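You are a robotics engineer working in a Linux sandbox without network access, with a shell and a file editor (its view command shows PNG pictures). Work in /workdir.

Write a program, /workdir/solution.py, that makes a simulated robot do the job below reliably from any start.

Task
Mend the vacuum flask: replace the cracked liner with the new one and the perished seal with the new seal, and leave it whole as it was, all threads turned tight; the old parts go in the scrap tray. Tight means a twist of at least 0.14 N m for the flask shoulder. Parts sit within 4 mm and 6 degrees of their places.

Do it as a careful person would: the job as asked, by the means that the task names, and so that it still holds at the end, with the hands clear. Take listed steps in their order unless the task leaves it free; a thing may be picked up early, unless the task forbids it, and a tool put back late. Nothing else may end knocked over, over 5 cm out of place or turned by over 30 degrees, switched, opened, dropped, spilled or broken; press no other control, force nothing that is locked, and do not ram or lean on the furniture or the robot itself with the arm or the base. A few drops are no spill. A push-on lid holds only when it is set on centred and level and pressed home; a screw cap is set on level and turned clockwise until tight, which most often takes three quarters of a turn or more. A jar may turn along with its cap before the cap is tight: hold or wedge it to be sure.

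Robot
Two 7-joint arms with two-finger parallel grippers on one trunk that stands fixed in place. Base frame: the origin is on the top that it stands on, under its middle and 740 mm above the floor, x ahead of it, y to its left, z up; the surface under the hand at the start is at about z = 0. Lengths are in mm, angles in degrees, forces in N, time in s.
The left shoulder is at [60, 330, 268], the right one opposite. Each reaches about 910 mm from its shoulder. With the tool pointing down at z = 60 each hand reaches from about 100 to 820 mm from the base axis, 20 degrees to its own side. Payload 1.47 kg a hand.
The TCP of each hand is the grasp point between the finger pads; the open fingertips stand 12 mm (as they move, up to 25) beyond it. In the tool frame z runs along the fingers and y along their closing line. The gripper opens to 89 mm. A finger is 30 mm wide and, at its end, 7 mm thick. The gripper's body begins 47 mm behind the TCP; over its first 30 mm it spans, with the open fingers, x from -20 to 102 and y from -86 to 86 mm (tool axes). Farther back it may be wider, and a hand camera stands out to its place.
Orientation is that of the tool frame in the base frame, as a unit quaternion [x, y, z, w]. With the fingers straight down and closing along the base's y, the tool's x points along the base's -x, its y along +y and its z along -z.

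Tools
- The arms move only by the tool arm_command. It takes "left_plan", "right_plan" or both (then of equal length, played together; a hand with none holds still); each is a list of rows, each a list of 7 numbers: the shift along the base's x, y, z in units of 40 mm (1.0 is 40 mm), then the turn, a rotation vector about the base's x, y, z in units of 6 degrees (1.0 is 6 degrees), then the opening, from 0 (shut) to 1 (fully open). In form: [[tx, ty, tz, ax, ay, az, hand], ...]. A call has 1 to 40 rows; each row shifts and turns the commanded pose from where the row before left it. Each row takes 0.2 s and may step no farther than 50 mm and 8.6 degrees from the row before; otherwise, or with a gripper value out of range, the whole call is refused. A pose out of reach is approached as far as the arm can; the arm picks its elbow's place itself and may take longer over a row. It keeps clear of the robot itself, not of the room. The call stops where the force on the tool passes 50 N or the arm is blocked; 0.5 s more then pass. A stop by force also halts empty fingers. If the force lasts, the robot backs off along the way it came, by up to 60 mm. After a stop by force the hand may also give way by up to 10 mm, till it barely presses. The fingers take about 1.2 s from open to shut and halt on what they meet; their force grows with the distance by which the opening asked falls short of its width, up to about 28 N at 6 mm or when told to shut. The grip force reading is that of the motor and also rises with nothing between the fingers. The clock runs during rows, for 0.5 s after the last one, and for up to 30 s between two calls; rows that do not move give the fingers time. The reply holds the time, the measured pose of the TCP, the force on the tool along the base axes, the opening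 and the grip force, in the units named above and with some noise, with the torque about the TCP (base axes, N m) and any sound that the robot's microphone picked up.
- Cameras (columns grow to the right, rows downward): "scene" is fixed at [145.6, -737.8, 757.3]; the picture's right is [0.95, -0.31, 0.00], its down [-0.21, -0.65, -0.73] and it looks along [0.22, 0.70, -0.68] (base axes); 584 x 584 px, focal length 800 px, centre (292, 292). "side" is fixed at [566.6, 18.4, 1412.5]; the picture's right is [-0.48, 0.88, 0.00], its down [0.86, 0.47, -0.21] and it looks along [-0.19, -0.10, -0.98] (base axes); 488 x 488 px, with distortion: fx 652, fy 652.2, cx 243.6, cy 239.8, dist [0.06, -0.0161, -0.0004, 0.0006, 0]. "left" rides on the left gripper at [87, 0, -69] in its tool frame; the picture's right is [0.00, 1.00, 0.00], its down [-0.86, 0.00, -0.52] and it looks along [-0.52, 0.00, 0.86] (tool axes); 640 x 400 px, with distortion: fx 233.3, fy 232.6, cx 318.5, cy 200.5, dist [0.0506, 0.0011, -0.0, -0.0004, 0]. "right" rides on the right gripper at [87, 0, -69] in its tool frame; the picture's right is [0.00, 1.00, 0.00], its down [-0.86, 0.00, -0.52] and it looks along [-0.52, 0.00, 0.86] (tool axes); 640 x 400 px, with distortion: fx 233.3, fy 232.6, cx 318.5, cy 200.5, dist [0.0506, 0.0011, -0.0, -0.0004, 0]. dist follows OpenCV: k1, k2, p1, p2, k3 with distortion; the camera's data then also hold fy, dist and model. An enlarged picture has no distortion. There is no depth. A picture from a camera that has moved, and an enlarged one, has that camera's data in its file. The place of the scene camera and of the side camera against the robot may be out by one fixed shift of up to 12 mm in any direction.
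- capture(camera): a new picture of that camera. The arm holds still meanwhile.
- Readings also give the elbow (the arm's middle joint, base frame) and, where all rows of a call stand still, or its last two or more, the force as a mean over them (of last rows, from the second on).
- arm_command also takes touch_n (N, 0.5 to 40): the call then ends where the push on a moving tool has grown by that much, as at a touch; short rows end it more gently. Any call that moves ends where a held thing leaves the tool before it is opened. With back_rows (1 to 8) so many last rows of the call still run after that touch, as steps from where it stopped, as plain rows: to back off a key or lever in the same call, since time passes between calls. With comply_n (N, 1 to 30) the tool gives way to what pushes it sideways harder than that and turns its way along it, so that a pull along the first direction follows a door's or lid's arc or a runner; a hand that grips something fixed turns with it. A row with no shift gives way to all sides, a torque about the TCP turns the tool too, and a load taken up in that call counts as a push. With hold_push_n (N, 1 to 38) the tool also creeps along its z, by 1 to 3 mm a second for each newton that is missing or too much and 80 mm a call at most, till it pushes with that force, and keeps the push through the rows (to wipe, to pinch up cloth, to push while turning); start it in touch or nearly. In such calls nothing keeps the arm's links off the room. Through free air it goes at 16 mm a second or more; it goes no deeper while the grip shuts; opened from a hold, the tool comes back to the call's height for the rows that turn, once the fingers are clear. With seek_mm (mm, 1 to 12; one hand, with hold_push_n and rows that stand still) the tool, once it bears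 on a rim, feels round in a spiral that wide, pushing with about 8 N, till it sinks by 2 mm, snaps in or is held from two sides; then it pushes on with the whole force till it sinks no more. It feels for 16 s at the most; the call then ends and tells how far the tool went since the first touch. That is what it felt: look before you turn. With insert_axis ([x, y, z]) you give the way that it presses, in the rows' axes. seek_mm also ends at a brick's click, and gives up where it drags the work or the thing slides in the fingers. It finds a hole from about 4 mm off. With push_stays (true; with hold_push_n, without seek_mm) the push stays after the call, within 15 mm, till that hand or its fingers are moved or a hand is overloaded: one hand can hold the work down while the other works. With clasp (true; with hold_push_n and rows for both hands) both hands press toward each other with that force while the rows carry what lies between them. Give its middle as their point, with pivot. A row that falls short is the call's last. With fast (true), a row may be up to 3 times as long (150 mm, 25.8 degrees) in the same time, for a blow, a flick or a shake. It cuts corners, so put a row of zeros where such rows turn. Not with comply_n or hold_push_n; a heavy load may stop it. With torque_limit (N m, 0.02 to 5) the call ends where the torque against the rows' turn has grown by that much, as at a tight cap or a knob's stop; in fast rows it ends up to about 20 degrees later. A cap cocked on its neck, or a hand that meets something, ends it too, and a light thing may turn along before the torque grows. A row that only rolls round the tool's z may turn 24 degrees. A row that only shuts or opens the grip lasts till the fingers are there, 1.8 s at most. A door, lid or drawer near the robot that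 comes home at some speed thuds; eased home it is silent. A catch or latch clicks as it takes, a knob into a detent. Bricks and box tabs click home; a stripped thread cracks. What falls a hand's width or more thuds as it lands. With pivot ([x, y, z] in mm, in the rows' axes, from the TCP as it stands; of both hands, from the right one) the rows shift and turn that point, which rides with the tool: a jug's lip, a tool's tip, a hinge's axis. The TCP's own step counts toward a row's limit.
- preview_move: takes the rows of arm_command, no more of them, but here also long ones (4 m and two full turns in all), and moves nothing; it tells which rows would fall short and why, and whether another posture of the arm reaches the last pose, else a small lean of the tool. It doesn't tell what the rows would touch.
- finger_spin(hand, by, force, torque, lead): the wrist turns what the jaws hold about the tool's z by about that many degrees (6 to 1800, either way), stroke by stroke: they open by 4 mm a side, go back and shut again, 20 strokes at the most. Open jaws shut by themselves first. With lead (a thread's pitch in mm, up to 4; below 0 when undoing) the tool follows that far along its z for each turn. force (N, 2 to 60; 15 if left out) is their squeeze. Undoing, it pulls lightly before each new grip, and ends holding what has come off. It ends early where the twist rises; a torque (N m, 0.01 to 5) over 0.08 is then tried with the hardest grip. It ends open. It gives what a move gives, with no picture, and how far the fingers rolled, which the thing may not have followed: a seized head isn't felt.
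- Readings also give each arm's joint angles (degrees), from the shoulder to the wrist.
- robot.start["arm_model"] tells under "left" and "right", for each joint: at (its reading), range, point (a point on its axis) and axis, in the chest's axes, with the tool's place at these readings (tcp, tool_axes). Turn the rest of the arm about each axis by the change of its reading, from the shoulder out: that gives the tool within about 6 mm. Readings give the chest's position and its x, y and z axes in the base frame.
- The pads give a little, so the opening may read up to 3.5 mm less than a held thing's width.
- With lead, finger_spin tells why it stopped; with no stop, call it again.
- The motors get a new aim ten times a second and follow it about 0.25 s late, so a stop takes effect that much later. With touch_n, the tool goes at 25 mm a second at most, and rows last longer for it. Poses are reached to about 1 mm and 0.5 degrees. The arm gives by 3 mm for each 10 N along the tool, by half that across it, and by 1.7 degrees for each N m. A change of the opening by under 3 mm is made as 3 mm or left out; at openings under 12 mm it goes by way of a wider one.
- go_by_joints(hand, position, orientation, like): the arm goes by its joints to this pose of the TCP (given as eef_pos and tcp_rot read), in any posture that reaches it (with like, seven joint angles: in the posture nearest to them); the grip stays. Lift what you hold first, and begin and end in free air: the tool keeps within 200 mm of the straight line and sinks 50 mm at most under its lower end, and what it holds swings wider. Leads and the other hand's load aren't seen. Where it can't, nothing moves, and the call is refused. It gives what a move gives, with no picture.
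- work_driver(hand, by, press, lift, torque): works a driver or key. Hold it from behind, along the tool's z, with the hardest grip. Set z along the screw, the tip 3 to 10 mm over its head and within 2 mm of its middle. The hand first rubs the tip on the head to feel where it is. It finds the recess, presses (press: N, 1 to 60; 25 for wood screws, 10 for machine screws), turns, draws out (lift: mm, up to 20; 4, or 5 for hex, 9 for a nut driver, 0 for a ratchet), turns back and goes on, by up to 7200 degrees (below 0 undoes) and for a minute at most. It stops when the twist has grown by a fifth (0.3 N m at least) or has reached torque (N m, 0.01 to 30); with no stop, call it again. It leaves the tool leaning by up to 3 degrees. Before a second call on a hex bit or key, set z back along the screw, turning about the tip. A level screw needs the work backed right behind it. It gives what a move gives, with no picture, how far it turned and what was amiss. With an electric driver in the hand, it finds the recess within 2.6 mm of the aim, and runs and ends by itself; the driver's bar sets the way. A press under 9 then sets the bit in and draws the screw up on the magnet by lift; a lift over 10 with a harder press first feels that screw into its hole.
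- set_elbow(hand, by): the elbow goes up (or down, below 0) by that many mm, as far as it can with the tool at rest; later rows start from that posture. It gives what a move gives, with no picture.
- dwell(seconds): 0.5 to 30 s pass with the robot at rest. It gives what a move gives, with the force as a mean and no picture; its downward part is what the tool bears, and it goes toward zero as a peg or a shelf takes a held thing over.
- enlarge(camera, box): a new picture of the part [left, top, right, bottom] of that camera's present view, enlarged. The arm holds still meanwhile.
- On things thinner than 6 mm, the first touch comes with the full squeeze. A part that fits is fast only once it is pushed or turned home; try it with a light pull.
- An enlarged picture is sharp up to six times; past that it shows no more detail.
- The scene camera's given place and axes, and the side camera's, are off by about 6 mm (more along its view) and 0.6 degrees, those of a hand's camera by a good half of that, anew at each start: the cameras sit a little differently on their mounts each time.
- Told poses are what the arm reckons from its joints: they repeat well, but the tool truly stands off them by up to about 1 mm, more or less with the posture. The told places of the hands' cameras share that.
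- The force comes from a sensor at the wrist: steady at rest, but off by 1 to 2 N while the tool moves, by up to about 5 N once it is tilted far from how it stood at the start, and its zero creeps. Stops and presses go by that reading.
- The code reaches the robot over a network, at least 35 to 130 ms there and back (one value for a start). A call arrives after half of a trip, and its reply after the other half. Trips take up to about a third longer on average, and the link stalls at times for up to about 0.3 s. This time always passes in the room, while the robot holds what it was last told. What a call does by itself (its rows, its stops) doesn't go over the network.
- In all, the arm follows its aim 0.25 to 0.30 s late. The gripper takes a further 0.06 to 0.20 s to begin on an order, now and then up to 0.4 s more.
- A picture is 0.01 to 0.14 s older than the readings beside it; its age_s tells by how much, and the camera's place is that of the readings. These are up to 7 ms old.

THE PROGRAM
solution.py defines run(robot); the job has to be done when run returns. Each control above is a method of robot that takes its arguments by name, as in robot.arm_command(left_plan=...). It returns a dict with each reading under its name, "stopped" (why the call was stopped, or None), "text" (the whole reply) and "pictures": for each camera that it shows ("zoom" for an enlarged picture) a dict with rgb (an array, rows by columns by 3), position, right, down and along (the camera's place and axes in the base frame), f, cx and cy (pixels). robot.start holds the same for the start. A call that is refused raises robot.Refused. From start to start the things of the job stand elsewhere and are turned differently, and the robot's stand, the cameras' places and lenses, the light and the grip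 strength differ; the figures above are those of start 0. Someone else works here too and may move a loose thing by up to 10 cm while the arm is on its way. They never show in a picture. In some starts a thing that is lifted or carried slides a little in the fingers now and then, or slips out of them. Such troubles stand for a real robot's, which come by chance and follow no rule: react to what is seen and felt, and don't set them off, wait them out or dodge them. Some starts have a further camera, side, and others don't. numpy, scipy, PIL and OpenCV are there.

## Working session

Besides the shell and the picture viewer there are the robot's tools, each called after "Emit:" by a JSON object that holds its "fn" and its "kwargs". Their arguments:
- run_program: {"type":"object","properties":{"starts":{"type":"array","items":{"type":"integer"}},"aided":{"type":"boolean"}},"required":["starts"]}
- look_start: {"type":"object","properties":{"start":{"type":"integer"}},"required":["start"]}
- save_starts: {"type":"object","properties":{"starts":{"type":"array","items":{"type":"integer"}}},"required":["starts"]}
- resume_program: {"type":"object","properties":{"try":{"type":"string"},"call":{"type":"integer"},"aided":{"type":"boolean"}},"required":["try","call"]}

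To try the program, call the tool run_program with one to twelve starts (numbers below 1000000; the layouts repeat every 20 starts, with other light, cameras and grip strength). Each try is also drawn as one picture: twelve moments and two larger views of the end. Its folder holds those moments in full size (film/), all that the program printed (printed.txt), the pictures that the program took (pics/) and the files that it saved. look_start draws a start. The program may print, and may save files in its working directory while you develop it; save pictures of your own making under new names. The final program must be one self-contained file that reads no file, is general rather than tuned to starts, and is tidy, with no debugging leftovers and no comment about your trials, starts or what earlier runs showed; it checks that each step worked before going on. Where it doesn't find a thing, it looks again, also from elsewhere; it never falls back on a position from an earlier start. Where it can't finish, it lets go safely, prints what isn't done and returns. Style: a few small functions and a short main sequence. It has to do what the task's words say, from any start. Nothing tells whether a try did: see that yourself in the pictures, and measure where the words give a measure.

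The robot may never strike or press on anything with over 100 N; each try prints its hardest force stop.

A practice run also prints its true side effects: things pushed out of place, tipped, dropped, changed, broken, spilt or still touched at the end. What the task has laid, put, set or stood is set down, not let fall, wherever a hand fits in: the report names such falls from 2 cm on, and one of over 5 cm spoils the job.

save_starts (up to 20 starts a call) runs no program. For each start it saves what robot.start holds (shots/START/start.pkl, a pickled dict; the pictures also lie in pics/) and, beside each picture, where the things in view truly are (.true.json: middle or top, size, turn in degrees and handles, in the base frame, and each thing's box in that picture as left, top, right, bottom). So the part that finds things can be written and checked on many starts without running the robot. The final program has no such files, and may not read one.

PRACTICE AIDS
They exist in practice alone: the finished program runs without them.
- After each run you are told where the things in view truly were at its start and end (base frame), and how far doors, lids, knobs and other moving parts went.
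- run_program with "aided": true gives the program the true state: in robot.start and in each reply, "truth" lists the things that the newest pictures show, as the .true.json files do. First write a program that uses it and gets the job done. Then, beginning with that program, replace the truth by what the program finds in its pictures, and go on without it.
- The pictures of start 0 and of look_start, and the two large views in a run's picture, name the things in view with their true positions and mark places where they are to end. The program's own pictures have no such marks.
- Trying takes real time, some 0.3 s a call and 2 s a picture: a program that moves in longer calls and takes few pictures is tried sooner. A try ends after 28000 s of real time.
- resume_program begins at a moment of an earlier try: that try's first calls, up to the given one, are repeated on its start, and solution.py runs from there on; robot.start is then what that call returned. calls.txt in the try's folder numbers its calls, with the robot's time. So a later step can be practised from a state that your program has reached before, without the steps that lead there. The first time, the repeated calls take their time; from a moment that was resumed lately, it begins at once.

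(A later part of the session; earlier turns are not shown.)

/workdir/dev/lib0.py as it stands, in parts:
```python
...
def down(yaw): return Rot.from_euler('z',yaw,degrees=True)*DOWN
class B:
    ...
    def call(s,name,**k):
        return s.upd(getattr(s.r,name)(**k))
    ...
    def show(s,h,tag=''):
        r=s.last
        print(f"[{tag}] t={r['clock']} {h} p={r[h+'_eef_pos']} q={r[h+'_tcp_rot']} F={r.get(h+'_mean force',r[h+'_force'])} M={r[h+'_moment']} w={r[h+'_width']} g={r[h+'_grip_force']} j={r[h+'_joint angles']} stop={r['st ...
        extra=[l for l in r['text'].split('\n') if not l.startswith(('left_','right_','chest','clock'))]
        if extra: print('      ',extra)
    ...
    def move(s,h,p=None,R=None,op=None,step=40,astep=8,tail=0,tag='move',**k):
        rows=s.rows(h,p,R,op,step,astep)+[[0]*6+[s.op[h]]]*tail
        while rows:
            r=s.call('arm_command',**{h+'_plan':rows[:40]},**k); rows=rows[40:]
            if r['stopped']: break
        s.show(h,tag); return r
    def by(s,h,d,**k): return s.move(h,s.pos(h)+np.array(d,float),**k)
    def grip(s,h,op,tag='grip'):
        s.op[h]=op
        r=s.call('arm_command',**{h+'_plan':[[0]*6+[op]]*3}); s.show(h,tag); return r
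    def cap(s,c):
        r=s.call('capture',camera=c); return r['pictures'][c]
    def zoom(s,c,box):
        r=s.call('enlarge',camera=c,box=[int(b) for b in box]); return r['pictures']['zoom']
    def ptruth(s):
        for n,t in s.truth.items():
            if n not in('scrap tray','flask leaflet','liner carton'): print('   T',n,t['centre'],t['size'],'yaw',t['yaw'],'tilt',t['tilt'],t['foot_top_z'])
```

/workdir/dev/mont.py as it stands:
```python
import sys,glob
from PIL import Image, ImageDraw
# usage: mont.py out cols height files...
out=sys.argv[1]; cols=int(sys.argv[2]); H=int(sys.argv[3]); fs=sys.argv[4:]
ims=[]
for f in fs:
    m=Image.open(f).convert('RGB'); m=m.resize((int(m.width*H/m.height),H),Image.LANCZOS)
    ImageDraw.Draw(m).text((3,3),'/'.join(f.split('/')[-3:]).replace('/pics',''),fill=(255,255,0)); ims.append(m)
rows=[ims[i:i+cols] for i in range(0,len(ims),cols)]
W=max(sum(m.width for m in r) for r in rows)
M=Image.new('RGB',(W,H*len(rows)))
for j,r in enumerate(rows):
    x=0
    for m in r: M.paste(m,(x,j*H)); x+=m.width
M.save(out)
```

View /workdir/v/a.png

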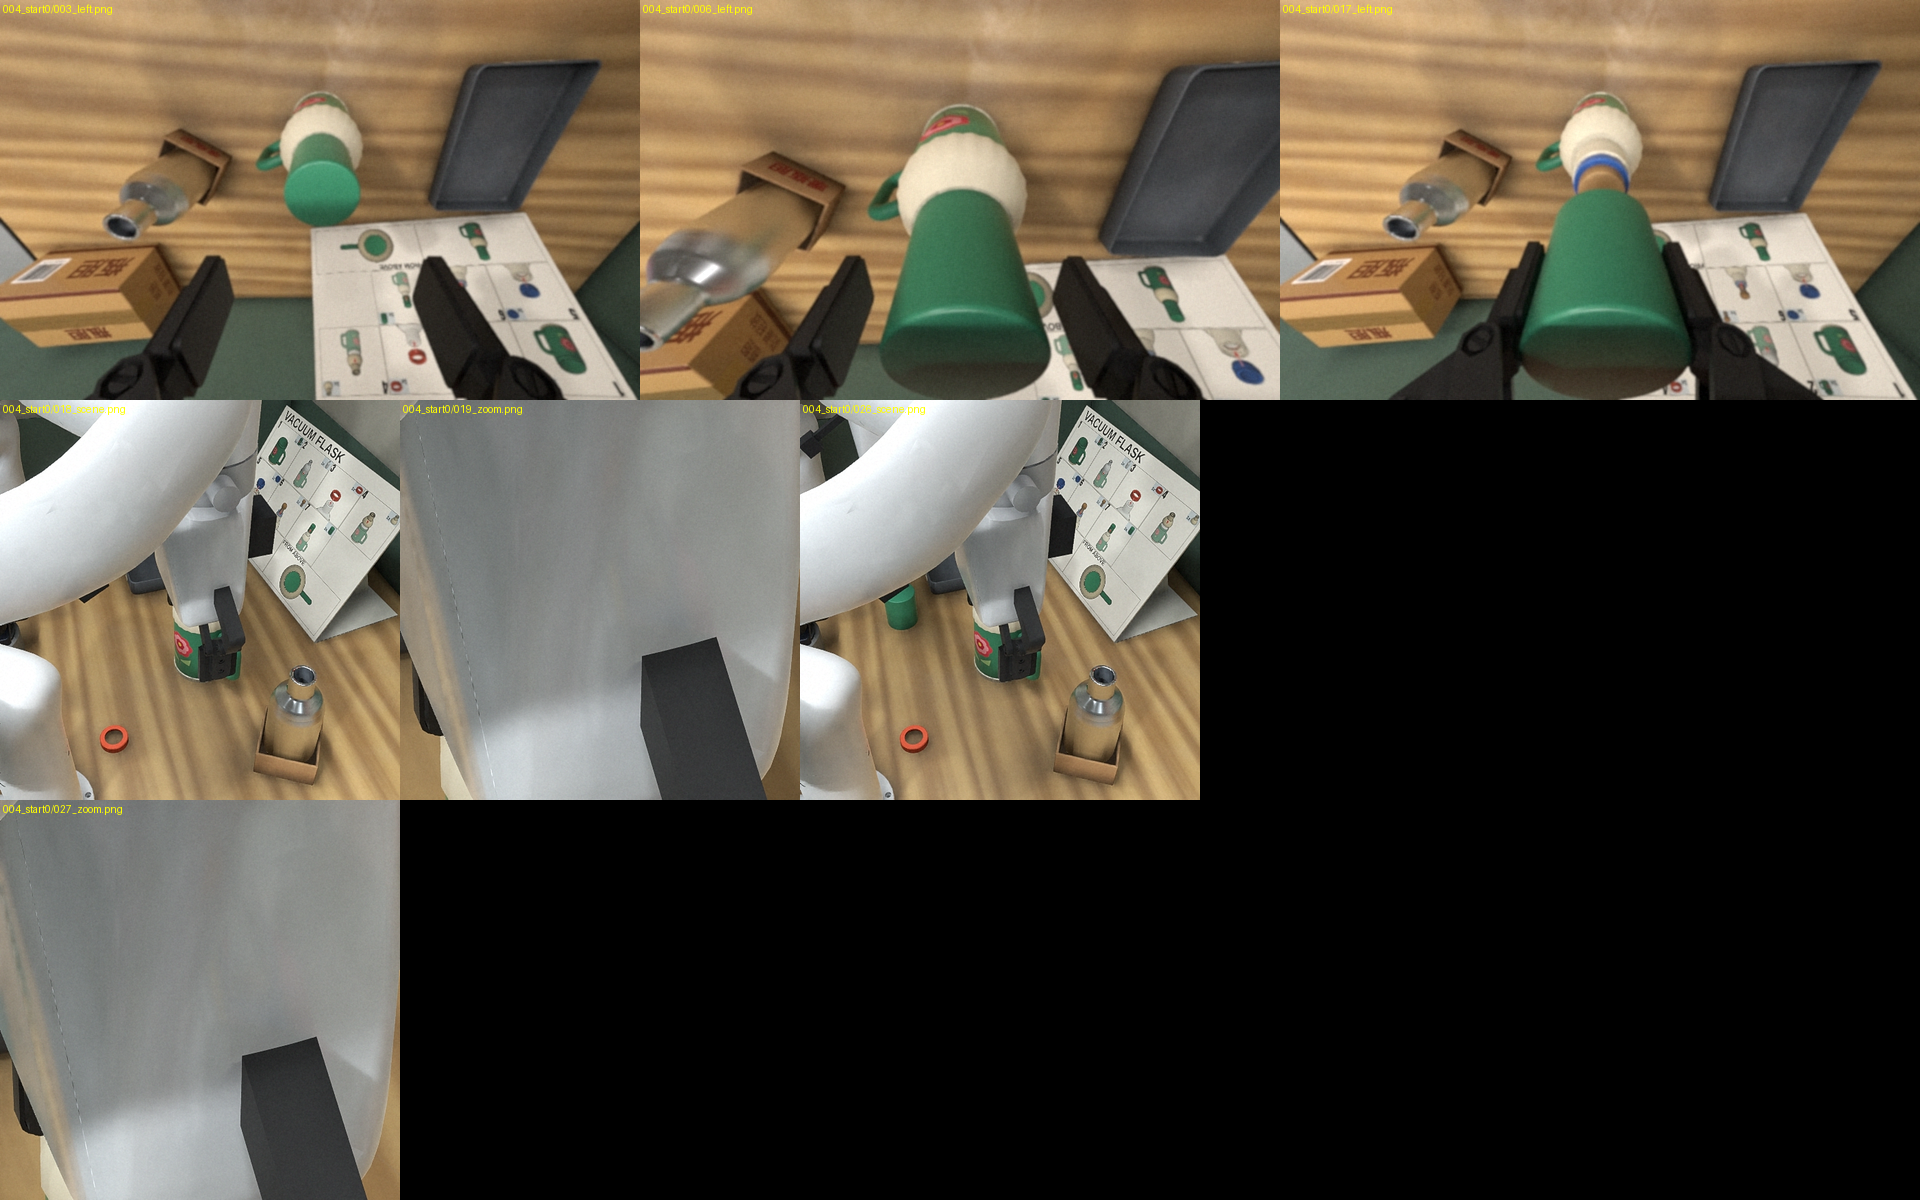

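```bash
cd /workdir; cat >> dev/lib0.py <<'EOF'
def aim(az,pitch):
    """tool z points toward azimuth az, pitch degrees below level; camera on top"""
    a,p=np.radians([az,pitch])
    z=np.array([np.cos(a)*np.cos(p),np.sin(a)*np.cos(p),-np.sin(p)])
    x=np.array([np.cos(a)*np.sin(p),np.sin(a)*np.sin(p),np.cos(p)])
    return Rot.from_matrix(np.c_[x,np.cross(z,x),z])
def proj(p,X):
    d=np.array(X,float)-p['position']
    x=d@p['right']/(d@p['along']); y=d@p['down']/(d@p['along'])
    if 'dist' in p:
        k=p['dist']; r2=x*x+y*y; g=1+k[0]*r2+k[1]*r2*r2; x,y=x*g,y*g
    return np.array([p['cx']+p['f']*x,p['cy']+p.get('fy',p['f'])*y])
def zoom_at(b,cam,X,mm):
    p=b.cap(cam); u=proj(p,X); d=(np.array(X)-p['position'])@p['along']; w=mm*p['f']/d
    H,W=p['rgb'].shape[:2]; ww=w*W/H
    box=[max(0,u[0]-ww/2),max(0,u[1]-w/2),min(W,u[0]+ww/2),min(H,u[1]+w/2)]
    return b.zoom(cam,box)
EOF
cat > dev/e1.py <<'EOF'
def run(robot):
    b=B(robot); h='left'
    c=np.array([348,-131,0.])
    b.move('right',[200,-560,400])
    b.zoom('scene',[240,200,360,320])
    b.move(h,[c[0],c[1],320],down(0))
    zoom_at(b,h,c+[0,0,210],120)
    b.move(h,[c[0],c[1],246],down(0),op=0.6,tail=3)
    b.zoom('scene',[240,200,360,320])
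    b.grip(h,0.0)
    b.zoom('scene',[240,200,360,320])
    for i in range(8):
        b.by(h,[0,0,1.5],tail=3,tag='pull')
    b.cap('scene'); b.ptruth()
    b.zoom('scene',[240,200,360,320])
    b.by(h,[0,0,70],tail=3)
    b.cap(h); b.cap('scene'); b.ptruth()
    b.zoom('scene',[220,130,380,320])
EOF
cat dev/lib0.py dev/e1.py > solution.py
cat > dev/show.sh <<'EOF'
#!/bin/bash
# show.sh [rundir] : printed text, montage of the non-start pictures
d=${1:-$(ls -d /workdir/runs/* | tail -1)}
echo $d
grep -v "^ *\[\"\(left\|right\) joints allow a turn about the tool's z of: [^\"]*\"\]$" $d/printed.txt | cut -c1-${W:-330}
tail -1 $d/calls.txt
EOF
chmod +x dev/show.sh
```

```text
(no output)
```

Emit:
{"fn": "resume_program", "kwargs": {"try": "004_start0", "call": 21, "aided": true}}

```text
start 0: the program ran to its end; ended at 48 s after 23 calls; force stops 0; side effects: flask cork is still touched; picture: runs/005_start0/film.png
truly, at the start (base frame, mm): flask body middle [357.0, -154.0, 68.0], turned -68.0 degrees; new liner middle [419.0, -347.0, 96.0], turned -122.0 degrees; new seal middle [169.0, -246.0, 6.0], turned 30.0 degrees; flask cover middle [348.0, -131.0, 207.0], turned -68.0 degrees; flask shoulder middle [348.0, -131.0, 166.0], turned -68.0 degrees; scrap tray top [383.0, 150.0, 4.0], turned 90.0 degrees; scrap tray middle [383.0, 150.0, 18.0], turned -90.0 degrees; flask leaflet middle [637.0, 69.0, 133.0], turned -84.0 degrees; liner carton middle [419.0, -347.0, 25.0], turned -122.0 degrees
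truly, at the end (base frame, mm): flask body middle [357.0, -154.0, 68.0], turned -68.0 degrees; new liner middle [419.0, -347.0, 96.0], turned -122.0 degrees; new seal middle [169.0, -246.0, 6.0], turned 30.0 degrees; pouring ring middle [347.0, -131.0, 211.0], turned -68.0 degrees; cork stopper middle [347.0, -131.0, 289.0], turned -68.0 degrees; flask cover middle [200.0, 29.0, 36.0], turned -68.0 degrees; flask shoulder middle [348.0, -131.0, 166.0], turned -68.0 degrees; cracked liner middle [348.0, -131.0, 103.0], turned -68.0 degrees; perished seal middle [348.0, -131.0, 192.0], turned -68.0 degrees; scrap tray top [383.0, 150.0, 4.0], turned 90.0 degrees; liner carton middle [419.0, -347.0, 25.0], turned -122.0 degrees; flask leaflet middle [637.0, 69.0, 133.0], turned -84.0 degrees; scrap tray middle [383.0, 150.0, 18.0], turned -90.0 degrees
 z of: [50.0, -300.0]"]
[pull] t=43.6 left p=[347.6, -130.4, 254.0] q=[0.0, 1.0, -0.002, -0.001] F=[-0.13, -0.03, -0.27] M=[-0.02, -0.02, 0.01] w=38.0 g=27.1 j=[53.8, 13.2, 4.6, 96.3, -0.9, 70.4, -121.4] stop=None
       ["left joints allow a turn about the tool's z of: [50.0, -300.0]"]
[pull] t=45.0 left p=[347.2, -131.4, 255.8] q=[0.0, 1.0, -0.002, -0.001] F=[0.06, 0.06, -0.08] M=[0.02, 0.01, 0.0] w=38.0 g=27.1 j=[53.9, 13.2, 4.7, 95.9, -0.9, 70.8, -121.3] stop=None
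       ["left joints allow a turn about the tool's z of: [50.0, -300.0]"]
[pull] t=46.4 left p=[347.2, -131.3, 257.0] q=[0.0, 1.0, -0.002, -0.001] F=[-0.08, -0.07, -0.24] M=[0.03, -0.03, 0.01] w=38.0 g=27.2 j=[53.9, 13.2, 4.7, 95.8, -0.9, 70.9, -121.3] stop=None
       ["left joints allow a turn about the tool's z of: [50.0, -300.0]"]
   T flask body [357.0, -154.0, 68.0] [146.0, 95.0, 135.0] yaw -68.0 tilt 0 [0.0, 135.0]
   T new liner [419.0, -347.0, 96.0] [78.0, 78.0, 185.0] yaw -122.0 tilt 0 [4.0, 189.0]
   T new seal [169.0, -246.0, 6.0] [44.0, 44.0, 12.0] yaw 30.0 tilt 0 [0.0, 12.0]
   T flask cover [200.0, 29.0, 36.0] [59.0, 59.0, 72.0] yaw -68.0 tilt 0 [0.0, 72.0]
   T flask shoulder [348.0, -131.0, 166.0] [94.0, 94.0, 86.0] yaw -68.0 tilt 0 [123.0, 209.0]
   T pouring ring [347.0, -131.0, 211.0] [47.0, 47.0, 20.0] yaw -68.0 tilt 0 [201.0, 221.0]
   T cork stopper [348.0, -132.0, 219.0] [38.0, 38.0, 58.0] yaw -68.0 tilt 0 [190.0, 248.0]
[move] t=48.1 left p=[347.1, -131.0, 327.5] q=[0.0, 1.0, -0.002, -0.001] F=[-0.37, 0.24, 0.47] M=[0.01, -0.03, 0.0] w=38.0 g=26.4 j=[53.4, 13.0, 5.4, 84.5, -1.0, 82.4, -121.2] stop=None
       ["left joints allow a turn about the tool's z of: [50.0, -300.0]"]
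   T flask body [357.0, -154.0, 68.0] [146.0, 95.0, 135.0] yaw -68.0 tilt 0 [0.0, 135.0]
   T new liner [419.0, -347.0, 96.0] [78.0, 78.0, 185.0] yaw -122.0 tilt 0 [4.0, 189.0]
   T new seal [169.0, -246.0, 6.0] [44.0, 44.0, 12.0] yaw 30.0 tilt 0 [0.0, 12.0]
   T flask cover [200.0, 29.0, 36.0] [59.0, 59.0, 72.0] yaw -68.0 tilt 0 [0.0, 72.0]
   T flask shoulder [348.0, -131.0, 166.0] [94.0, 94.0, 86.0] yaw -68.0 tilt 0 [123.0, 209.0]
   T pouring ring [347.0, -131.0, 211.0] [47.0, 47.0, 20.0] yaw -68.0 tilt 0 [201.0, 221.0]
   T cork stopper [347.0, -131.0, 289.0] [38.0, 38.0, 58.0] yaw -68.0 tilt 0 [260.0, 318.0]
   T cracked liner [348.0, -131.0, 103.0] [78.0, 78.0, 185.0] yaw -68.0 tilt 0 [10.0, 195.0]
   T perished seal [348.0, -131.0, 192.0] [44.0, 44.0, 12.0] yaw -68.0 tilt 0 [186.0, 198.0]
```

```bash
cd /workdir; W=170 dev/show.sh | head -14; python3 dev/mont.py v/a.png 4 450 $(ls runs/005_start0/pics/*zoom.png) $(ls runs/005_start0/pics/*left.png | tail -1)
```

```text
/workdir/runs/005_start0
[move] t=29.5 right p=[199.5, -559.7, 400.0] q=[0.001, 1.0, 0.003, 0.001] F=[0.1, 0.2, 0.0] M=[-0.03, -0.01, -0.01] w=88.8 g=0.1 j=[61.2, -83.5, -27.2, 112.5, -45.5, 140.
[move] t=31.4 left p=[348.1, -131.3, 320.6] q=[0.0, 1.0, 0.001, 0.0] F=[-0.4, -0.3, 0.2] M=[0.02, -0.07, 0.0] w=88.4 g=0.1 j=[54.8, 13.2, 3.8, 85.3, -0.9, 81.6, -121.4] s
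[move] t=33.2 left p=[347.5, -130.8, 245.0] q=[0.0, 1.0, -0.003, -0.002] F=[0.08, -0.6, -0.25] M=[0.07, -0.01, 0.0] w=53.6 g=0.1 j=[53.9, 13.4, 4.5, 97.4, -0.8, 69.1, -12
[grip] t=35.1 left p=[347.6, -130.6, 245.9] q=[0.0, 1.0, -0.002, -0.001] F=[-0.3, -0.2, 0.77] M=[0.07, -0.07, 0.0] w=38.0 g=27.0 j=[53.9, 13.4, 4.5, 97.3, -0.9, 69.2, -12
[pull] t=36.5 left p=[347.7, -130.7, 246.8] q=[0.0, 1.0, -0.002, -0.001] F=[-0.3, -0.39, -0.02] M=[0.05, -0.03, 0.01] w=38.0 g=26.6 j=[53.9, 13.4, 4.5, 97.2, -0.9, 69.3, 
[pull] t=38.0 left p=[347.6, -130.5, 248.6] q=[0.0, 1.0, -0.002, -0.001] F=[0.06, -0.16, -0.08] M=[0.02, 0.01, 0.0] w=38.0 g=26.6 j=[53.9, 13.3, 4.5, 97.0, -0.9, 69.6, -1
[pull] t=39.4 left p=[347.4, -130.7, 249.4] q=[0.0, 1.0, -0.002, -0.001] F=[-0.01, -0.23, -0.1] M=[0.05, 0.0, 0.0] w=38.0 g=26.8 j=[53.9, 13.3, 4.6, 96.9, -0.9, 69.7, -12
[pull] t=40.8 left p=[347.5, -130.7, 251.4] q=[0.0, 1.0, -0.002, -0.001] F=[0.12, -0.23, -0.34] M=[0.02, 0.02, 0.01] w=38.0 g=26.4 j=[53.9, 13.2, 4.6, 96.6, -0.9, 70.0, -
[pull] t=42.1 left p=[347.6, -130.6, 253.1] q=[0.0, 1.0, -0.002, -0.001] F=[0.0, -0.16, -0.26] M=[0.01, 0.0, 0.0] w=38.0 g=27.0 j=[53.8, 13.2, 4.6, 96.4, -0.9, 70.3, -121
[pull] t=43.6 left p=[347.6, -130.4, 254.0] q=[0.0, 1.0, -0.002, -0.001] F=[-0.13, -0.03, -0.27] M=[-0.02, -0.02, 0.01] w=38.0 g=27.1 j=[53.8, 13.2, 4.6, 96.3, -0.9, 70.4
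[pull] t=45.0 left p=[347.2, -131.4, 255.8] q=[0.0, 1.0, -0.002, -0.001] F=[0.06, 0.06, -0.08] M=[0.02, 0.01, 0.0] w=38.0 g=27.1 j=[53.9, 13.2, 4.7, 95.9, -0.9, 70.8, -12
[pull] t=46.4 left p=[347.2, -131.3, 257.0] q=[0.0, 1.0, -0.002, -0.001] F=[-0.08, -0.07, -0.24] M=[0.03, -0.03, 0.01] w=38.0 g=27.2 j=[53.9, 13.2, 4.7, 95.8, -0.9, 70.9,
   T flask body [357.0, -154.0, 68.0] [146.0, 95.0, 135.0] yaw -68.0 tilt 0 [0.0, 135.0]
```

View /workdir/v/a.png

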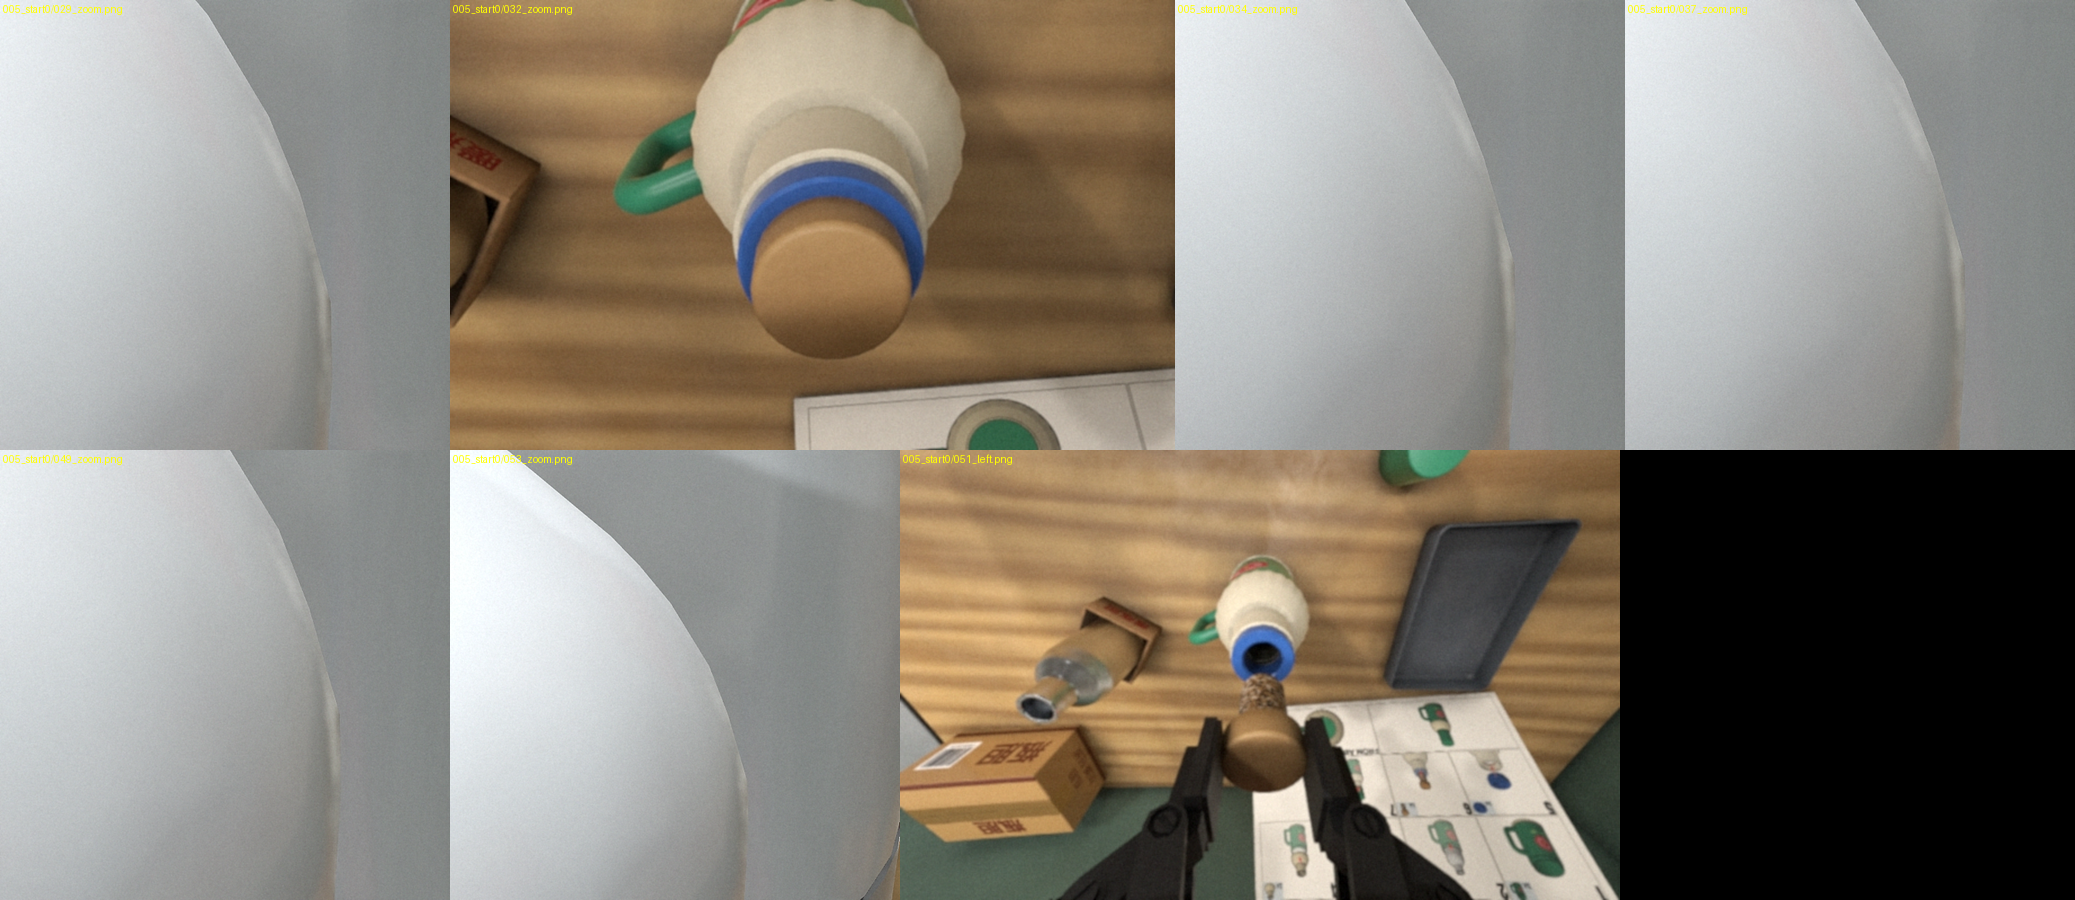

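```bash
cd /workdir; cat > dev/e1.py <<'EOF'
def run(robot):
    b=B(robot); h='left'
    c=np.array([347.6,-130.8,0.])
    b.move('right',[420,-400,400])
    b.move('right',[450,-420,300],aim(110,35))
    zoom_at(b,'right',c+[0,0,130],300)
    b.move(h,[c[0],c[1],300],down(-30))
    b.move(h,[c[0],c[1],198],down(-30),op=0.8,tail=3)
    b.grip(h,0.0)
    zoom_at(b,'right',c+[0,0,190],150)
    b.call('arm_command',left_plan=[[0]*7]*4,hold_push_n=15); b.show(h,'push')
    for i in range(14):
        a=1 if i<6 else 4
        b.call('arm_command',left_plan=[[0,0,0,0,0,a/2,0]]*2 if i<6 else [[0,0,0,0,0,a/2,0]]*4,hold_push_n=15); b.show(h,'turn')
        if i%3==2: b.cap('right'); b.ptruth()
    zoom_at(b,'right',c+[0,0,130],300); b.ptruth()
EOF
cat dev/lib0.py dev/e1.py > solution.py
```

```text
(no output)
```

Emit:
{"fn": "resume_program", "kwargs": {"try": "004_start0", "call": 21, "aided": true}}

```text
start 0: the program ran to its end; ended at 59 s after 30 calls; force stops 0; side effects: flask shoulder is still touched; picture: runs/006_start0/film.png
truly, at the start (base frame, mm): flask body middle [357.0, -154.0, 68.0], turned -68.0 degrees; new liner middle [419.0, -347.0, 96.0], turned -122.0 degrees; new seal middle [169.0, -246.0, 6.0], turned 30.0 degrees; flask cover middle [348.0, -131.0, 207.0], turned -68.0 degrees; flask shoulder middle [348.0, -131.0, 166.0], turned -68.0 degrees; scrap tray top [383.0, 150.0, 4.0], turned 90.0 degrees; scrap tray middle [383.0, 150.0, 18.0], turned -90.0 degrees; flask leaflet middle [637.0, 69.0, 133.0], turned -84.0 degrees; liner carton middle [419.0, -347.0, 25.0], turned -122.0 degrees
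truly, at the end (base frame, mm): flask body middle [362.0, -154.0, 68.0], turned -60.0 degrees; new liner middle [419.0, -347.0, 96.0], turned -122.0 degrees; new seal middle [169.0, -246.0, 6.0], turned 30.0 degrees; pouring ring middle [350.0, -132.0, 214.0], turned -60.0 degrees; cork stopper middle [349.0, -132.0, 210.0], turned -60.0 degrees; flask cover middle [200.0, 29.0, 36.0], turned -68.0 degrees; flask shoulder middle [349.0, -132.0, 169.0], turned -60.0 degrees; scrap tray top [383.0, 150.0, 4.0], turned 90.0 degrees; liner carton middle [419.0, -347.0, 25.0], turned -122.0 degrees; scrap tray middle [383.0, 150.0, 18.0], turned -90.0 degrees; flask leaflet middle [637.0, 69.0, 133.0], turned -84.0 degrees; spares carton middle [683.0, -580.0, 60.0], turned -86.0 degrees
2 left p=[348.6, -133.1, 200.0] q=[0.545, 0.839, -0.003, 0.006] F=[-0.9, 2.2, 16.7] M=[0.03, -0.04, -0.03] w=50.8 g=26.8 j=[80.8, 16.6, -25.5, 102.6, 8.1, 61.8, 166.4] stop=None
       ["left joints allow a turn about the tool's z of: [350.0, -10.0]"]
   T flask body [361.0, -156.0, 67.0] [146.0, 95.0, 135.0] yaw -62.0 tilt 0 [0.0, 135.0]
   T new liner [419.0, -347.0, 96.0] [78.0, 78.0, 185.0] yaw -122.0 tilt 0 [4.0, 189.0]
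   T new seal [169.0, -246.0, 6.0] [44.0, 44.0, 12.0] yaw 30.0 tilt 0 [0.0, 12.0]
   T pouring ring [349.0, -134.0, 214.0] [47.0, 47.0, 20.0] yaw -102.0 tilt 0 [204.0, 224.0]
   T cork stopper [349.0, -134.0, 210.0] [38.0, 38.0, 58.0] yaw -102.0 tilt 0 [181.0, 239.0]
   T flask cover [200.0, 29.0, 36.0] [59.0, 59.0, 72.0] yaw -68.0 tilt 0 [0.0, 72.0]
   T flask shoulder [349.0, -134.0, 169.0] [94.0, 94.0, 86.0] yaw -102.0 tilt 0 [126.0, 212.0]
   T spares carton [683.0, -580.0, 60.0] [220.0, 150.0, 120.0] yaw -86.0 tilt 0 [0.0, 120.0]
[turn] t=57.7 left p=[348.6, -131.1, 197.1] q=[0.218, 0.976, -0.002, 0.002] F=[1.0, -0.1, 8.5] M=[-0.04, -0.05, 0.02] w=50.8 g=26.6 j=[119.5, 60.8, -93.1, 98.2, 60.9, 88.4, 175.6] stop=None
       ["left hand out of reach, approached as far as the arm can: row 4 (row 4: the arm would meet the robot's body; short by 0.0 mm and 7.0 degrees)", "left joints allow a turn about the tool's z of: [360.0, 0.0]"]
[turn] t=58.5 left p=[348.5, -131.0, 197.1] q=[0.218, 0.976, -0.002, 0.002] F=[1.2, -0.6, 7.7] M=[-0.06, -0.07, 0.01] w=50.8 g=26.5 j=[119.6, 60.8, -93.1, 98.2, 60.9, 88.4, 175.6] stop=None
       ["left hand out of reach, approached as far as the arm can: row 1 (row 1: the arm would meet the robot's body; short by 0.0 mm and 12.0 degrees)", "left joints allow a turn about the tool's z of: [360.0, 0.0]"]
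   T flask body [362.0, -154.0, 68.0] [146.0, 95.0, 135.0] yaw -60.0 tilt 0 [0.0, 135.0]
   T new liner [419.0, -347.0, 96.0] [78.0, 78.0, 185.0] yaw -122.0 tilt 0 [4.0, 189.0]
   T new seal [169.0, -246.0, 6.0] [44.0, 44.0, 12.0] yaw 30.0 tilt 0 [0.0, 12.0]
   T pouring ring [350.0, -132.0, 214.0] [47.0, 47.0, 20.0] yaw -60.0 tilt 0 [204.0, 224.0]
   T cork stopper [349.0, -132.0, 210.0] [38.0, 38.0, 58.0] yaw -60.0 tilt 0 [181.0, 239.0]
   T flask cover [200.0, 29.0, 36.0] [59.0, 59.0, 72.0] yaw -68.0 tilt 0 [0.0, 72.0]
   T flask shoulder [349.0, -132.0, 169.0] [94.0, 94.0, 86.0] yaw -60.0 tilt 0 [126.0, 212.0]
   T spares carton [683.0, -580.0, 60.0] [220.0, 150.0, 120.0] yaw -86.0 tilt 0 [0.0, 120.0]
```

```bash
cd /workdir; W=190 dev/show.sh | grep -v "T new\|T spares\|T flask cover\|T pouring\|T cork"; python3 dev/mont.py v/a.png 3 400 $(ls runs/006_start0/pics/*zoom.png)
```

```text
/workdir/runs/006_start0
[move] t=30.5 right p=[419.1, -400.6, 399.9] q=[0.001, 1.0, -0.001, 0.0] F=[0.0, 0.0, 0.0] M=[-0.01, -0.01, 0.0] w=88.8 g=0.0 j=[72.1, -44.9, -49.4, 106.0, -33.6, 104.3, -156.6] stop=None
[move] t=34.0 right p=[450.3, -419.4, 299.8] q=[0.508, 0.728, 0.264, -0.377] F=[0.0, 0.2, 0.7] M=[-0.07, -0.07, 0.05] w=88.8 g=0.0 j=[88.4, -43.4, -99.1, 96.1, 6.1, 102.8, -113.3] stop=None
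[move] t=36.2 left p=[347.8, -131.8, 300.1] q=[0.26, 0.965, 0.0, -0.001] F=[-0.2, -0.3, 0.5] M=[0.02, -0.04, 0.02] w=88.4 g=0.1 j=[56.7, 13.1, 1.5, 88.8, -0.3, 78.2, -151.9] stop=None
[move] t=38.0 left p=[347.1, -131.0, 198.1] q=[0.26, 0.965, 0.0, -0.001] F=[0.09, -0.29, -0.23] M=[0.03, -0.03, 0.01] w=71.6 g=0.1 j=[55.7, 15.4, 2.7, 102.5, -0.7, 62.2, -151.6] stop=None
[grip] t=39.8 left p=[347.2, -130.7, 198.2] q=[0.26, 0.966, -0.001, -0.001] F=[0.17, -0.2, 0.31] M=[0.04, -0.02, 0.01] w=51.2 g=27.4 j=[55.6, 15.3, 2.7, 102.6, -0.7, 62.1, -151.6] stop=None
[push] t=41.4 left p=[347.7, -131.4, 198.3] q=[0.26, 0.966, 0.0, 0.002] F=[-1.89, 3.79, 12.46] M=[0.31, 0.09, -0.01] w=51.2 g=28.2 j=[55.6, 15.3, 2.8, 102.6, -0.9, 61.9, -151.4] stop=None
[turn] t=42.4 left p=[347.8, -133.1, 198.2] q=[0.21, 0.978, -0.003, 0.005] F=[0.9, -1.3, 12.7] M=[0.28, -0.02, -0.18] w=51.2 g=27.5 j=[56.1, 15.3, 2.4, 102.8, -0.9, 61.3, -145.5] stop=None
[turn] t=43.4 left p=[347.9, -133.4, 198.1] q=[0.163, 0.987, -0.002, 0.005] F=[-0.2, 1.5, 15.3] M=[0.34, 0.03, -0.23] w=51.2 g=27.6 j=[56.5, 15.4, 1.9, 102.6, -0.9, 61.5, -140.0] stop=None
[turn] t=44.4 left p=[347.9, -133.3, 198.2] q=[0.108, 0.994, -0.002, 0.005] F=[-0.4, -0.5, 14.6] M=[0.36, 0.02, -0.19] w=51.2 g=27.8 j=[56.9, 15.4, 1.4, 102.6, -0.7, 61.5, -133.7] stop=None
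   T flask body [360.0, -156.0, 68.0] [146.0, 95.0, 135.0] yaw -63.0 tilt 0 [0.0, 135.0]
   T flask shoulder [349.0, -134.0, 166.0] [94.0, 94.0, 86.0] yaw -50.0 tilt 0 [123.0, 210.0]
[turn] t=45.5 left p=[348.0, -133.3, 198.2] q=[0.055, 0.998, -0.003, 0.005] F=[-0.5, -0.9, 14.6] M=[0.39, 0.04, -0.11] w=51.2 g=27.4 j=[57.4, 15.4, 0.9, 102.6, -0.6, 61.4, -127.7] stop=None
[turn] t=46.5 left p=[348.0, -133.4, 198.3] q=[0.002, 1.0, -0.003, 0.005] F=[-0.7, -0.6, 14.6] M=[0.36, -0.02, -0.06] w=51.2 g=27.5 j=[57.8, 15.4, 0.4, 102.6, -0.5, 61.5, -121.9] stop=None
[turn] t=47.4 left p=[348.0, -133.5, 198.3] q=[-0.05, 0.999, -0.003, 0.005] F=[-0.3, -0.6, 14.8] M=[0.36, 0.01, -0.04] w=51.2 g=27.9 j=[58.3, 15.4, 0.0, 102.6, -0.4, 61.5, -115.9] stop=None
   T flask body [360.0, -156.0, 68.0] [146.0, 95.0, 135.0] yaw -62.0 tilt 0 [0.0, 135.0]
   T flask shoulder [349.0, -134.0, 166.0] [94.0, 94.0, 86.0] yaw -32.0 tilt 0 [123.0, 210.0]
[turn] t=49.0 left p=[348.3, -133.8, 198.7] q=[-0.453, 0.891, -0.005, 0.001] F=[0.2, -1.3, 14.4] M=[0.14, 0.11, -0.03] w=51.2 g=27.9 j=[61.6, 15.5, -3.9, 102.4, 1.2, 61.6, -68.9] stop=None
[turn] t=50.4 left p=[348.6, -133.9, 199.0] q=[0.778, -0.628, 0.006, 0.001] F=[0.5, -0.8, 15.5] M=[0.12, 0.08, -0.03] w=51.2 g=27.6 j=[65.2, 15.5, -7.9, 102.5, 2.3, 61.4, -21.4] stop=None
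[turn] t=51.8 left p=[349.1, -133.7, 199.4] q=[0.965, -0.261, 0.006, 0.002] F=[0.3, 0.5, 14.8] M=[0.05, -0.17, -0.04] w=51.2 g=27.2 j=[68.9, 15.8, -12.0, 102.3, 3.3, 61.7, 25.6] stop=None
   T flask body [361.0, -156.0, 67.0] [146.0, 95.0, 135.0] yaw -62.0 tilt 0 [0.0, 135.0]
   T flask shoulder [349.0, -134.0, 168.0] [94.0, 94.0, 86.0] yaw 113.0 tilt 0 [124.0, 211.0]
[turn] t=53.3 left p=[349.1, -133.1, 199.5] q=[0.988, 0.156, 0.003, 0.004] F=[1.1, -0.5, 15.4] M=[0.35, 0.0, -0.03] w=50.8 g=26.6 j=[72.6, 16.0, -16.3, 102.3, 4.9, 61.9, 72.7] stop=None
[turn] t=54.7 left p=[348.8, -132.9, 199.8] q=[0.839, 0.545, -0.002, 0.005] F=[-0.1, 0.9, 17.1] M=[0.06, 0.13, -0.04] w=50.8 g=26.9 j=[76.5, 16.2, -20.7, 102.4, 6.7, 61.9, 119.5] stop=None
[turn] t=56.2 left p=[348.6, -133.1, 200.0] q=[0.545, 0.839, -0.003, 0.006] F=[-0.9, 2.2, 16.7] M=[0.03, -0.04, -0.03] w=50.8 g=26.8 j=[80.8, 16.6, -25.5, 102.6, 8.1, 61.8, 166.4] stop=None
   T flask body [361.0, -156.0, 67.0] [146.0, 95.0, 135.0] yaw -62.0 tilt 0 [0.0, 135.0]
   T flask shoulder [349.0, -134.0, 169.0] [94.0, 94.0, 86.0] yaw -102.0 tilt 0 [126.0, 212.0]
[turn] t=57.7 left p=[348.6, -131.1, 197.1] q=[0.218, 0.976, -0.002, 0.002] F=[1.0, -0.1, 8.5] M=[-0.04, -0.05, 0.02] w=50.8 g=26.6 j=[119.5, 60.8, -93.1, 98.2, 60.9, 88.4, 175.6] stop=None
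       ["left hand out of reach, approached as far as the arm can: row 4 (row 4: the arm would meet the robot's body; short by 0.0 mm and 7.0 degrees)", "left joints allow a turn about the t
[turn] t=58.5 left p=[348.5, -131.0, 197.1] q=[0.218, 0.976, -0.002, 0.002] F=[1.2, -0.6, 7.7] M=[-0.06, -0.07, 0.01] w=50.8 g=26.5 j=[119.6, 60.8, -93.1, 98.2, 60.9, 88.4, 175.6] stop=None
       ["left hand out of reach, approached as far as the arm can: row 1 (row 1: the arm would meet the robot's body; short by 0.0 mm and 12.0 degrees)", "left joints allow a turn about the 
   T flask body [362.0, -154.0, 68.0] [146.0, 95.0, 135.0] yaw -60.0 tilt 0 [0.0, 135.0]
   T flask shoulder [349.0, -132.0, 169.0] [94.0, 94.0, 86.0] yaw -60.0 tilt 0 [126.0, 212.0]
51 58.7 s enlarge
```

View /workdir/v/a.png

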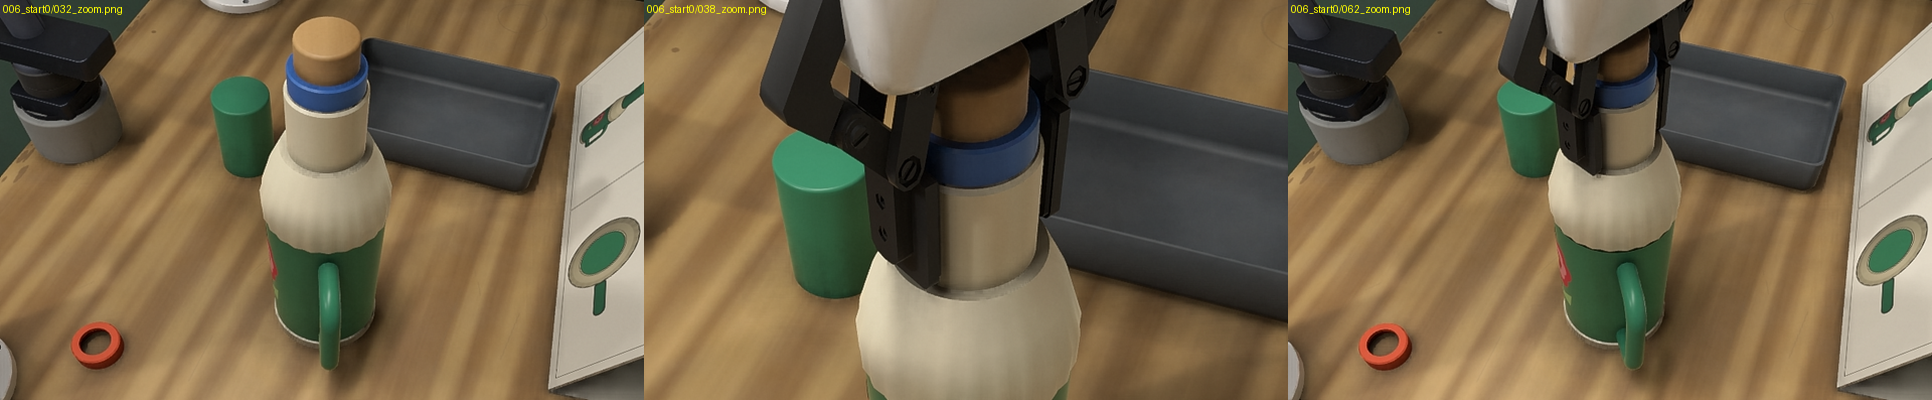

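```bash
cd /workdir; tail -22 runs/006_start0/calls.txt | tr '\n' ';'; cat > dev/e1.py <<'EOF'
def run(robot):
    b=B(robot); h='left'
    c=np.array([349,-133,0.])
    b.op[h]=0
    for i in range(4):
        b.by(h,[0,0,2],tail=3,tag='pull'); b.cap('right'); b.ptruth()
    zoom_at(b,'right',c+[0,0,130],300)
EOF
cat dev/lib0.py dev/e1.py > solution.py
```

```text
30 39.9 s enlarge;31 41.4 s arm_command;32 42.4 s arm_command;33 43.4 s arm_command;34 44.4 s arm_command;35 44.5 s capture;36 45.5 s arm_command;37 46.5 s arm_command;38 47.4 s arm_command;39 47.5 s capture;40 49.0 s arm_command;41 50.4 s arm_command;42 51.8 s arm_command;43 51.9 s capture;44 53.3 s arm_command;45 54.7 s arm_command;46 56.2 s arm_command;47 56.3 s capture;48 57.7 s arm_command;49 58.5 s arm_command;50 58.6 s capture;51 58.7 s enlarge;
```

Emit:
{"fn": "resume_program", "kwargs": {"try": "006_start0", "call": 47, "aided": true}}

```text
start 0: the program ran to its end; ended at 63 s after 10 calls; force stops 0; side effects: flask shoulder is still touched; picture: runs/007_start0/film.png
truly, at the start (base frame, mm): flask body middle [357.0, -154.0, 68.0], turned -68.0 degrees; new liner middle [419.0, -347.0, 96.0], turned -122.0 degrees; new seal middle [169.0, -246.0, 6.0], turned 30.0 degrees; flask cover middle [348.0, -131.0, 207.0], turned -68.0 degrees; flask shoulder middle [348.0, -131.0, 166.0], turned -68.0 degrees; scrap tray top [383.0, 150.0, 4.0], turned 90.0 degrees; scrap tray middle [383.0, 150.0, 18.0], turned -90.0 degrees; flask leaflet middle [637.0, 69.0, 133.0], turned -84.0 degrees; liner carton middle [419.0, -347.0, 25.0], turned -122.0 degrees
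truly, at the end (base frame, mm): flask body middle [360.0, -155.0, 68.0], turned -62.0 degrees; new liner middle [419.0, -347.0, 96.0], turned -122.0 degrees; new seal middle [169.0, -246.0, 6.0], turned 30.0 degrees; pouring ring middle [348.0, -133.0, 214.0], turned -102.0 degrees; cork stopper middle [348.0, -133.0, 210.0], turned -102.0 degrees; flask cover middle [200.0, 29.0, 36.0], turned -68.0 degrees; flask shoulder middle [348.0, -133.0, 169.0], turned -102.0 degrees; scrap tray top [383.0, 150.0, 4.0], turned 90.0 degrees; liner carton middle [419.0, -347.0, 25.0], turned -122.0 degrees; scrap tray middle [383.0, 150.0, 18.0], turned -90.0 degrees; flask leaflet middle [637.0, 69.0, 133.0], turned -84.0 degrees; spares carton middle [683.0, -580.0, 60.0], turned -86.0 degrees
 seal [169.0, -246.0, 6.0] [44.0, 44.0, 12.0] yaw 30.0 tilt 0 [0.0, 12.0]
   T pouring ring [349.0, -134.0, 214.0] [47.0, 47.0, 20.0] yaw -102.0 tilt 0 [204.0, 224.0]
   T cork stopper [349.0, -134.0, 210.0] [38.0, 38.0, 58.0] yaw -102.0 tilt 0 [181.0, 239.0]
   T flask cover [200.0, 29.0, 36.0] [59.0, 59.0, 72.0] yaw -68.0 tilt 0 [0.0, 72.0]
   T flask shoulder [349.0, -134.0, 169.0] [94.0, 94.0, 86.0] yaw -102.0 tilt 0 [126.0, 212.0]
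   T spares carton [683.0, -580.0, 60.0] [220.0, 150.0, 120.0] yaw -86.0 tilt 0 [0.0, 120.0]
[pull] t=60.7 left p=[348.4, -132.9, 200.1] q=[0.545, 0.839, -0.003, 0.006] F=[1.01, -1.82, 6.64] M=[-0.14, -0.1, 0.04] w=50.8 g=27.1 j=[80.7, 16.4, -25.3, 102.8, 8.0, 61.7, 166.6] stop=None
       ["left joints allow a turn about the tool's z of: [350.0, -10.0]"]
   T flask body [360.0, -156.0, 68.0] [146.0, 95.0, 135.0] yaw -62.0 tilt 0 [0.0, 135.0]
   T new liner [419.0, -347.0, 96.0] [78.0, 78.0, 185.0] yaw -122.0 tilt 0 [4.0, 189.0]
   T new seal [169.0, -246.0, 6.0] [44.0, 44.0, 12.0] yaw 30.0 tilt 0 [0.0, 12.0]
   T pouring ring [349.0, -134.0, 214.0] [47.0, 47.0, 20.0] yaw -102.0 tilt 0 [204.0, 224.0]
   T cork stopper [349.0, -133.0, 210.0] [38.0, 38.0, 58.0] yaw -102.0 tilt 0 [181.0, 239.0]
   T flask cover [200.0, 29.0, 36.0] [59.0, 59.0, 72.0] yaw -68.0 tilt 0 [0.0, 72.0]
   T flask shoulder [349.0, -134.0, 169.0] [94.0, 94.0, 86.0] yaw -102.0 tilt 0 [126.0, 212.0]
   T spares carton [683.0, -580.0, 60.0] [220.0, 150.0, 120.0] yaw -86.0 tilt 0 [0.0, 120.0]
[pull] t=62.2 left p=[347.9, -132.2, 199.9] q=[0.545, 0.839, -0.003, 0.006] F=[1.15, -1.88, 3.93] M=[-0.18, -0.12, 0.02] w=50.8 g=26.5 j=[80.7, 16.3, -25.3, 102.9, 7.9, 61.7, 166.6] stop=None
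       ["left joints allow a turn about the tool's z of: [350.0, -10.0]"]
   T flask body [360.0, -155.0, 68.0] [146.0, 95.0, 135.0] yaw -62.0 tilt 0 [0.0, 135.0]
   T new liner [419.0, -347.0, 96.0] [78.0, 78.0, 185.0] yaw -122.0 tilt 0 [4.0, 189.0]
   T new seal [169.0, -246.0, 6.0] [44.0, 44.0, 12.0] yaw 30.0 tilt 0 [0.0, 12.0]
   T pouring ring [348.0, -133.0, 214.0] [47.0, 47.0, 20.0] yaw -102.0 tilt 0 [204.0, 224.0]
   T cork stopper [348.0, -133.0, 210.0] [38.0, 38.0, 58.0] yaw -102.0 tilt 0 [181.0, 239.0]
   T flask cover [200.0, 29.0, 36.0] [59.0, 59.0, 72.0] yaw -68.0 tilt 0 [0.0, 72.0]
   T flask shoulder [348.0, -133.0, 169.0] [94.0, 94.0, 86.0] yaw -102.0 tilt 0 [126.0, 212.0]
   T spares carton [683.0, -580.0, 60.0] [220.0, 150.0, 120.0] yaw -86.0 tilt 0 [0.0, 120.0]
```

```bash
cd /workdir; W=190 dev/show.sh | grep -v "T new\|T spares\|T flask cover\|T pouring\|T cork"
```

```text
/workdir/runs/007_start0
[pull] t=57.7 left p=[348.4, -133.0, 200.1] q=[0.545, 0.839, -0.003, 0.007] F=[0.55, -0.18, 12.35] M=[-0.02, -0.07, -0.01] w=50.8 g=27.1 j=[80.7, 16.5, -25.3, 102.8, 8.0, 61.7, 166.6] stop=N
   T flask body [361.0, -156.0, 68.0] [146.0, 95.0, 135.0] yaw -62.0 tilt 0 [0.0, 135.0]
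   T flask shoulder [349.0, -134.0, 169.0] [94.0, 94.0, 86.0] yaw -102.0 tilt 0 [126.0, 212.0]
[pull] t=59.2 left p=[348.4, -133.0, 200.1] q=[0.545, 0.839, -0.003, 0.006] F=[0.28, -0.77, 9.84] M=[-0.03, -0.09, 0.02] w=50.8 g=26.6 j=[80.7, 16.5, -25.3, 102.7, 8.0, 61.7, 166.6] stop=Non
   T flask body [361.0, -156.0, 68.0] [146.0, 95.0, 135.0] yaw -62.0 tilt 0 [0.0, 135.0]
   T flask shoulder [349.0, -134.0, 169.0] [94.0, 94.0, 86.0] yaw -102.0 tilt 0 [126.0, 212.0]
[pull] t=60.7 left p=[348.4, -132.9, 200.1] q=[0.545, 0.839, -0.003, 0.006] F=[1.01, -1.82, 6.64] M=[-0.14, -0.1, 0.04] w=50.8 g=27.1 j=[80.7, 16.4, -25.3, 102.8, 8.0, 61.7, 166.6] stop=None
   T flask body [360.0, -156.0, 68.0] [146.0, 95.0, 135.0] yaw -62.0 tilt 0 [0.0, 135.0]
   T flask shoulder [349.0, -134.0, 169.0] [94.0, 94.0, 86.0] yaw -102.0 tilt 0 [126.0, 212.0]
[pull] t=62.2 left p=[347.9, -132.2, 199.9] q=[0.545, 0.839, -0.003, 0.006] F=[1.15, -1.88, 3.93] M=[-0.18, -0.12, 0.02] w=50.8 g=26.5 j=[80.7, 16.3, -25.3, 102.9, 7.9, 61.7, 166.6] stop=Non
   T flask body [360.0, -155.0, 68.0] [146.0, 95.0, 135.0] yaw -62.0 tilt 0 [0.0, 135.0]
   T flask shoulder [348.0, -133.0, 169.0] [94.0, 94.0, 86.0] yaw -102.0 tilt 0 [126.0, 212.0]
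57 62.5 s enlarge
```

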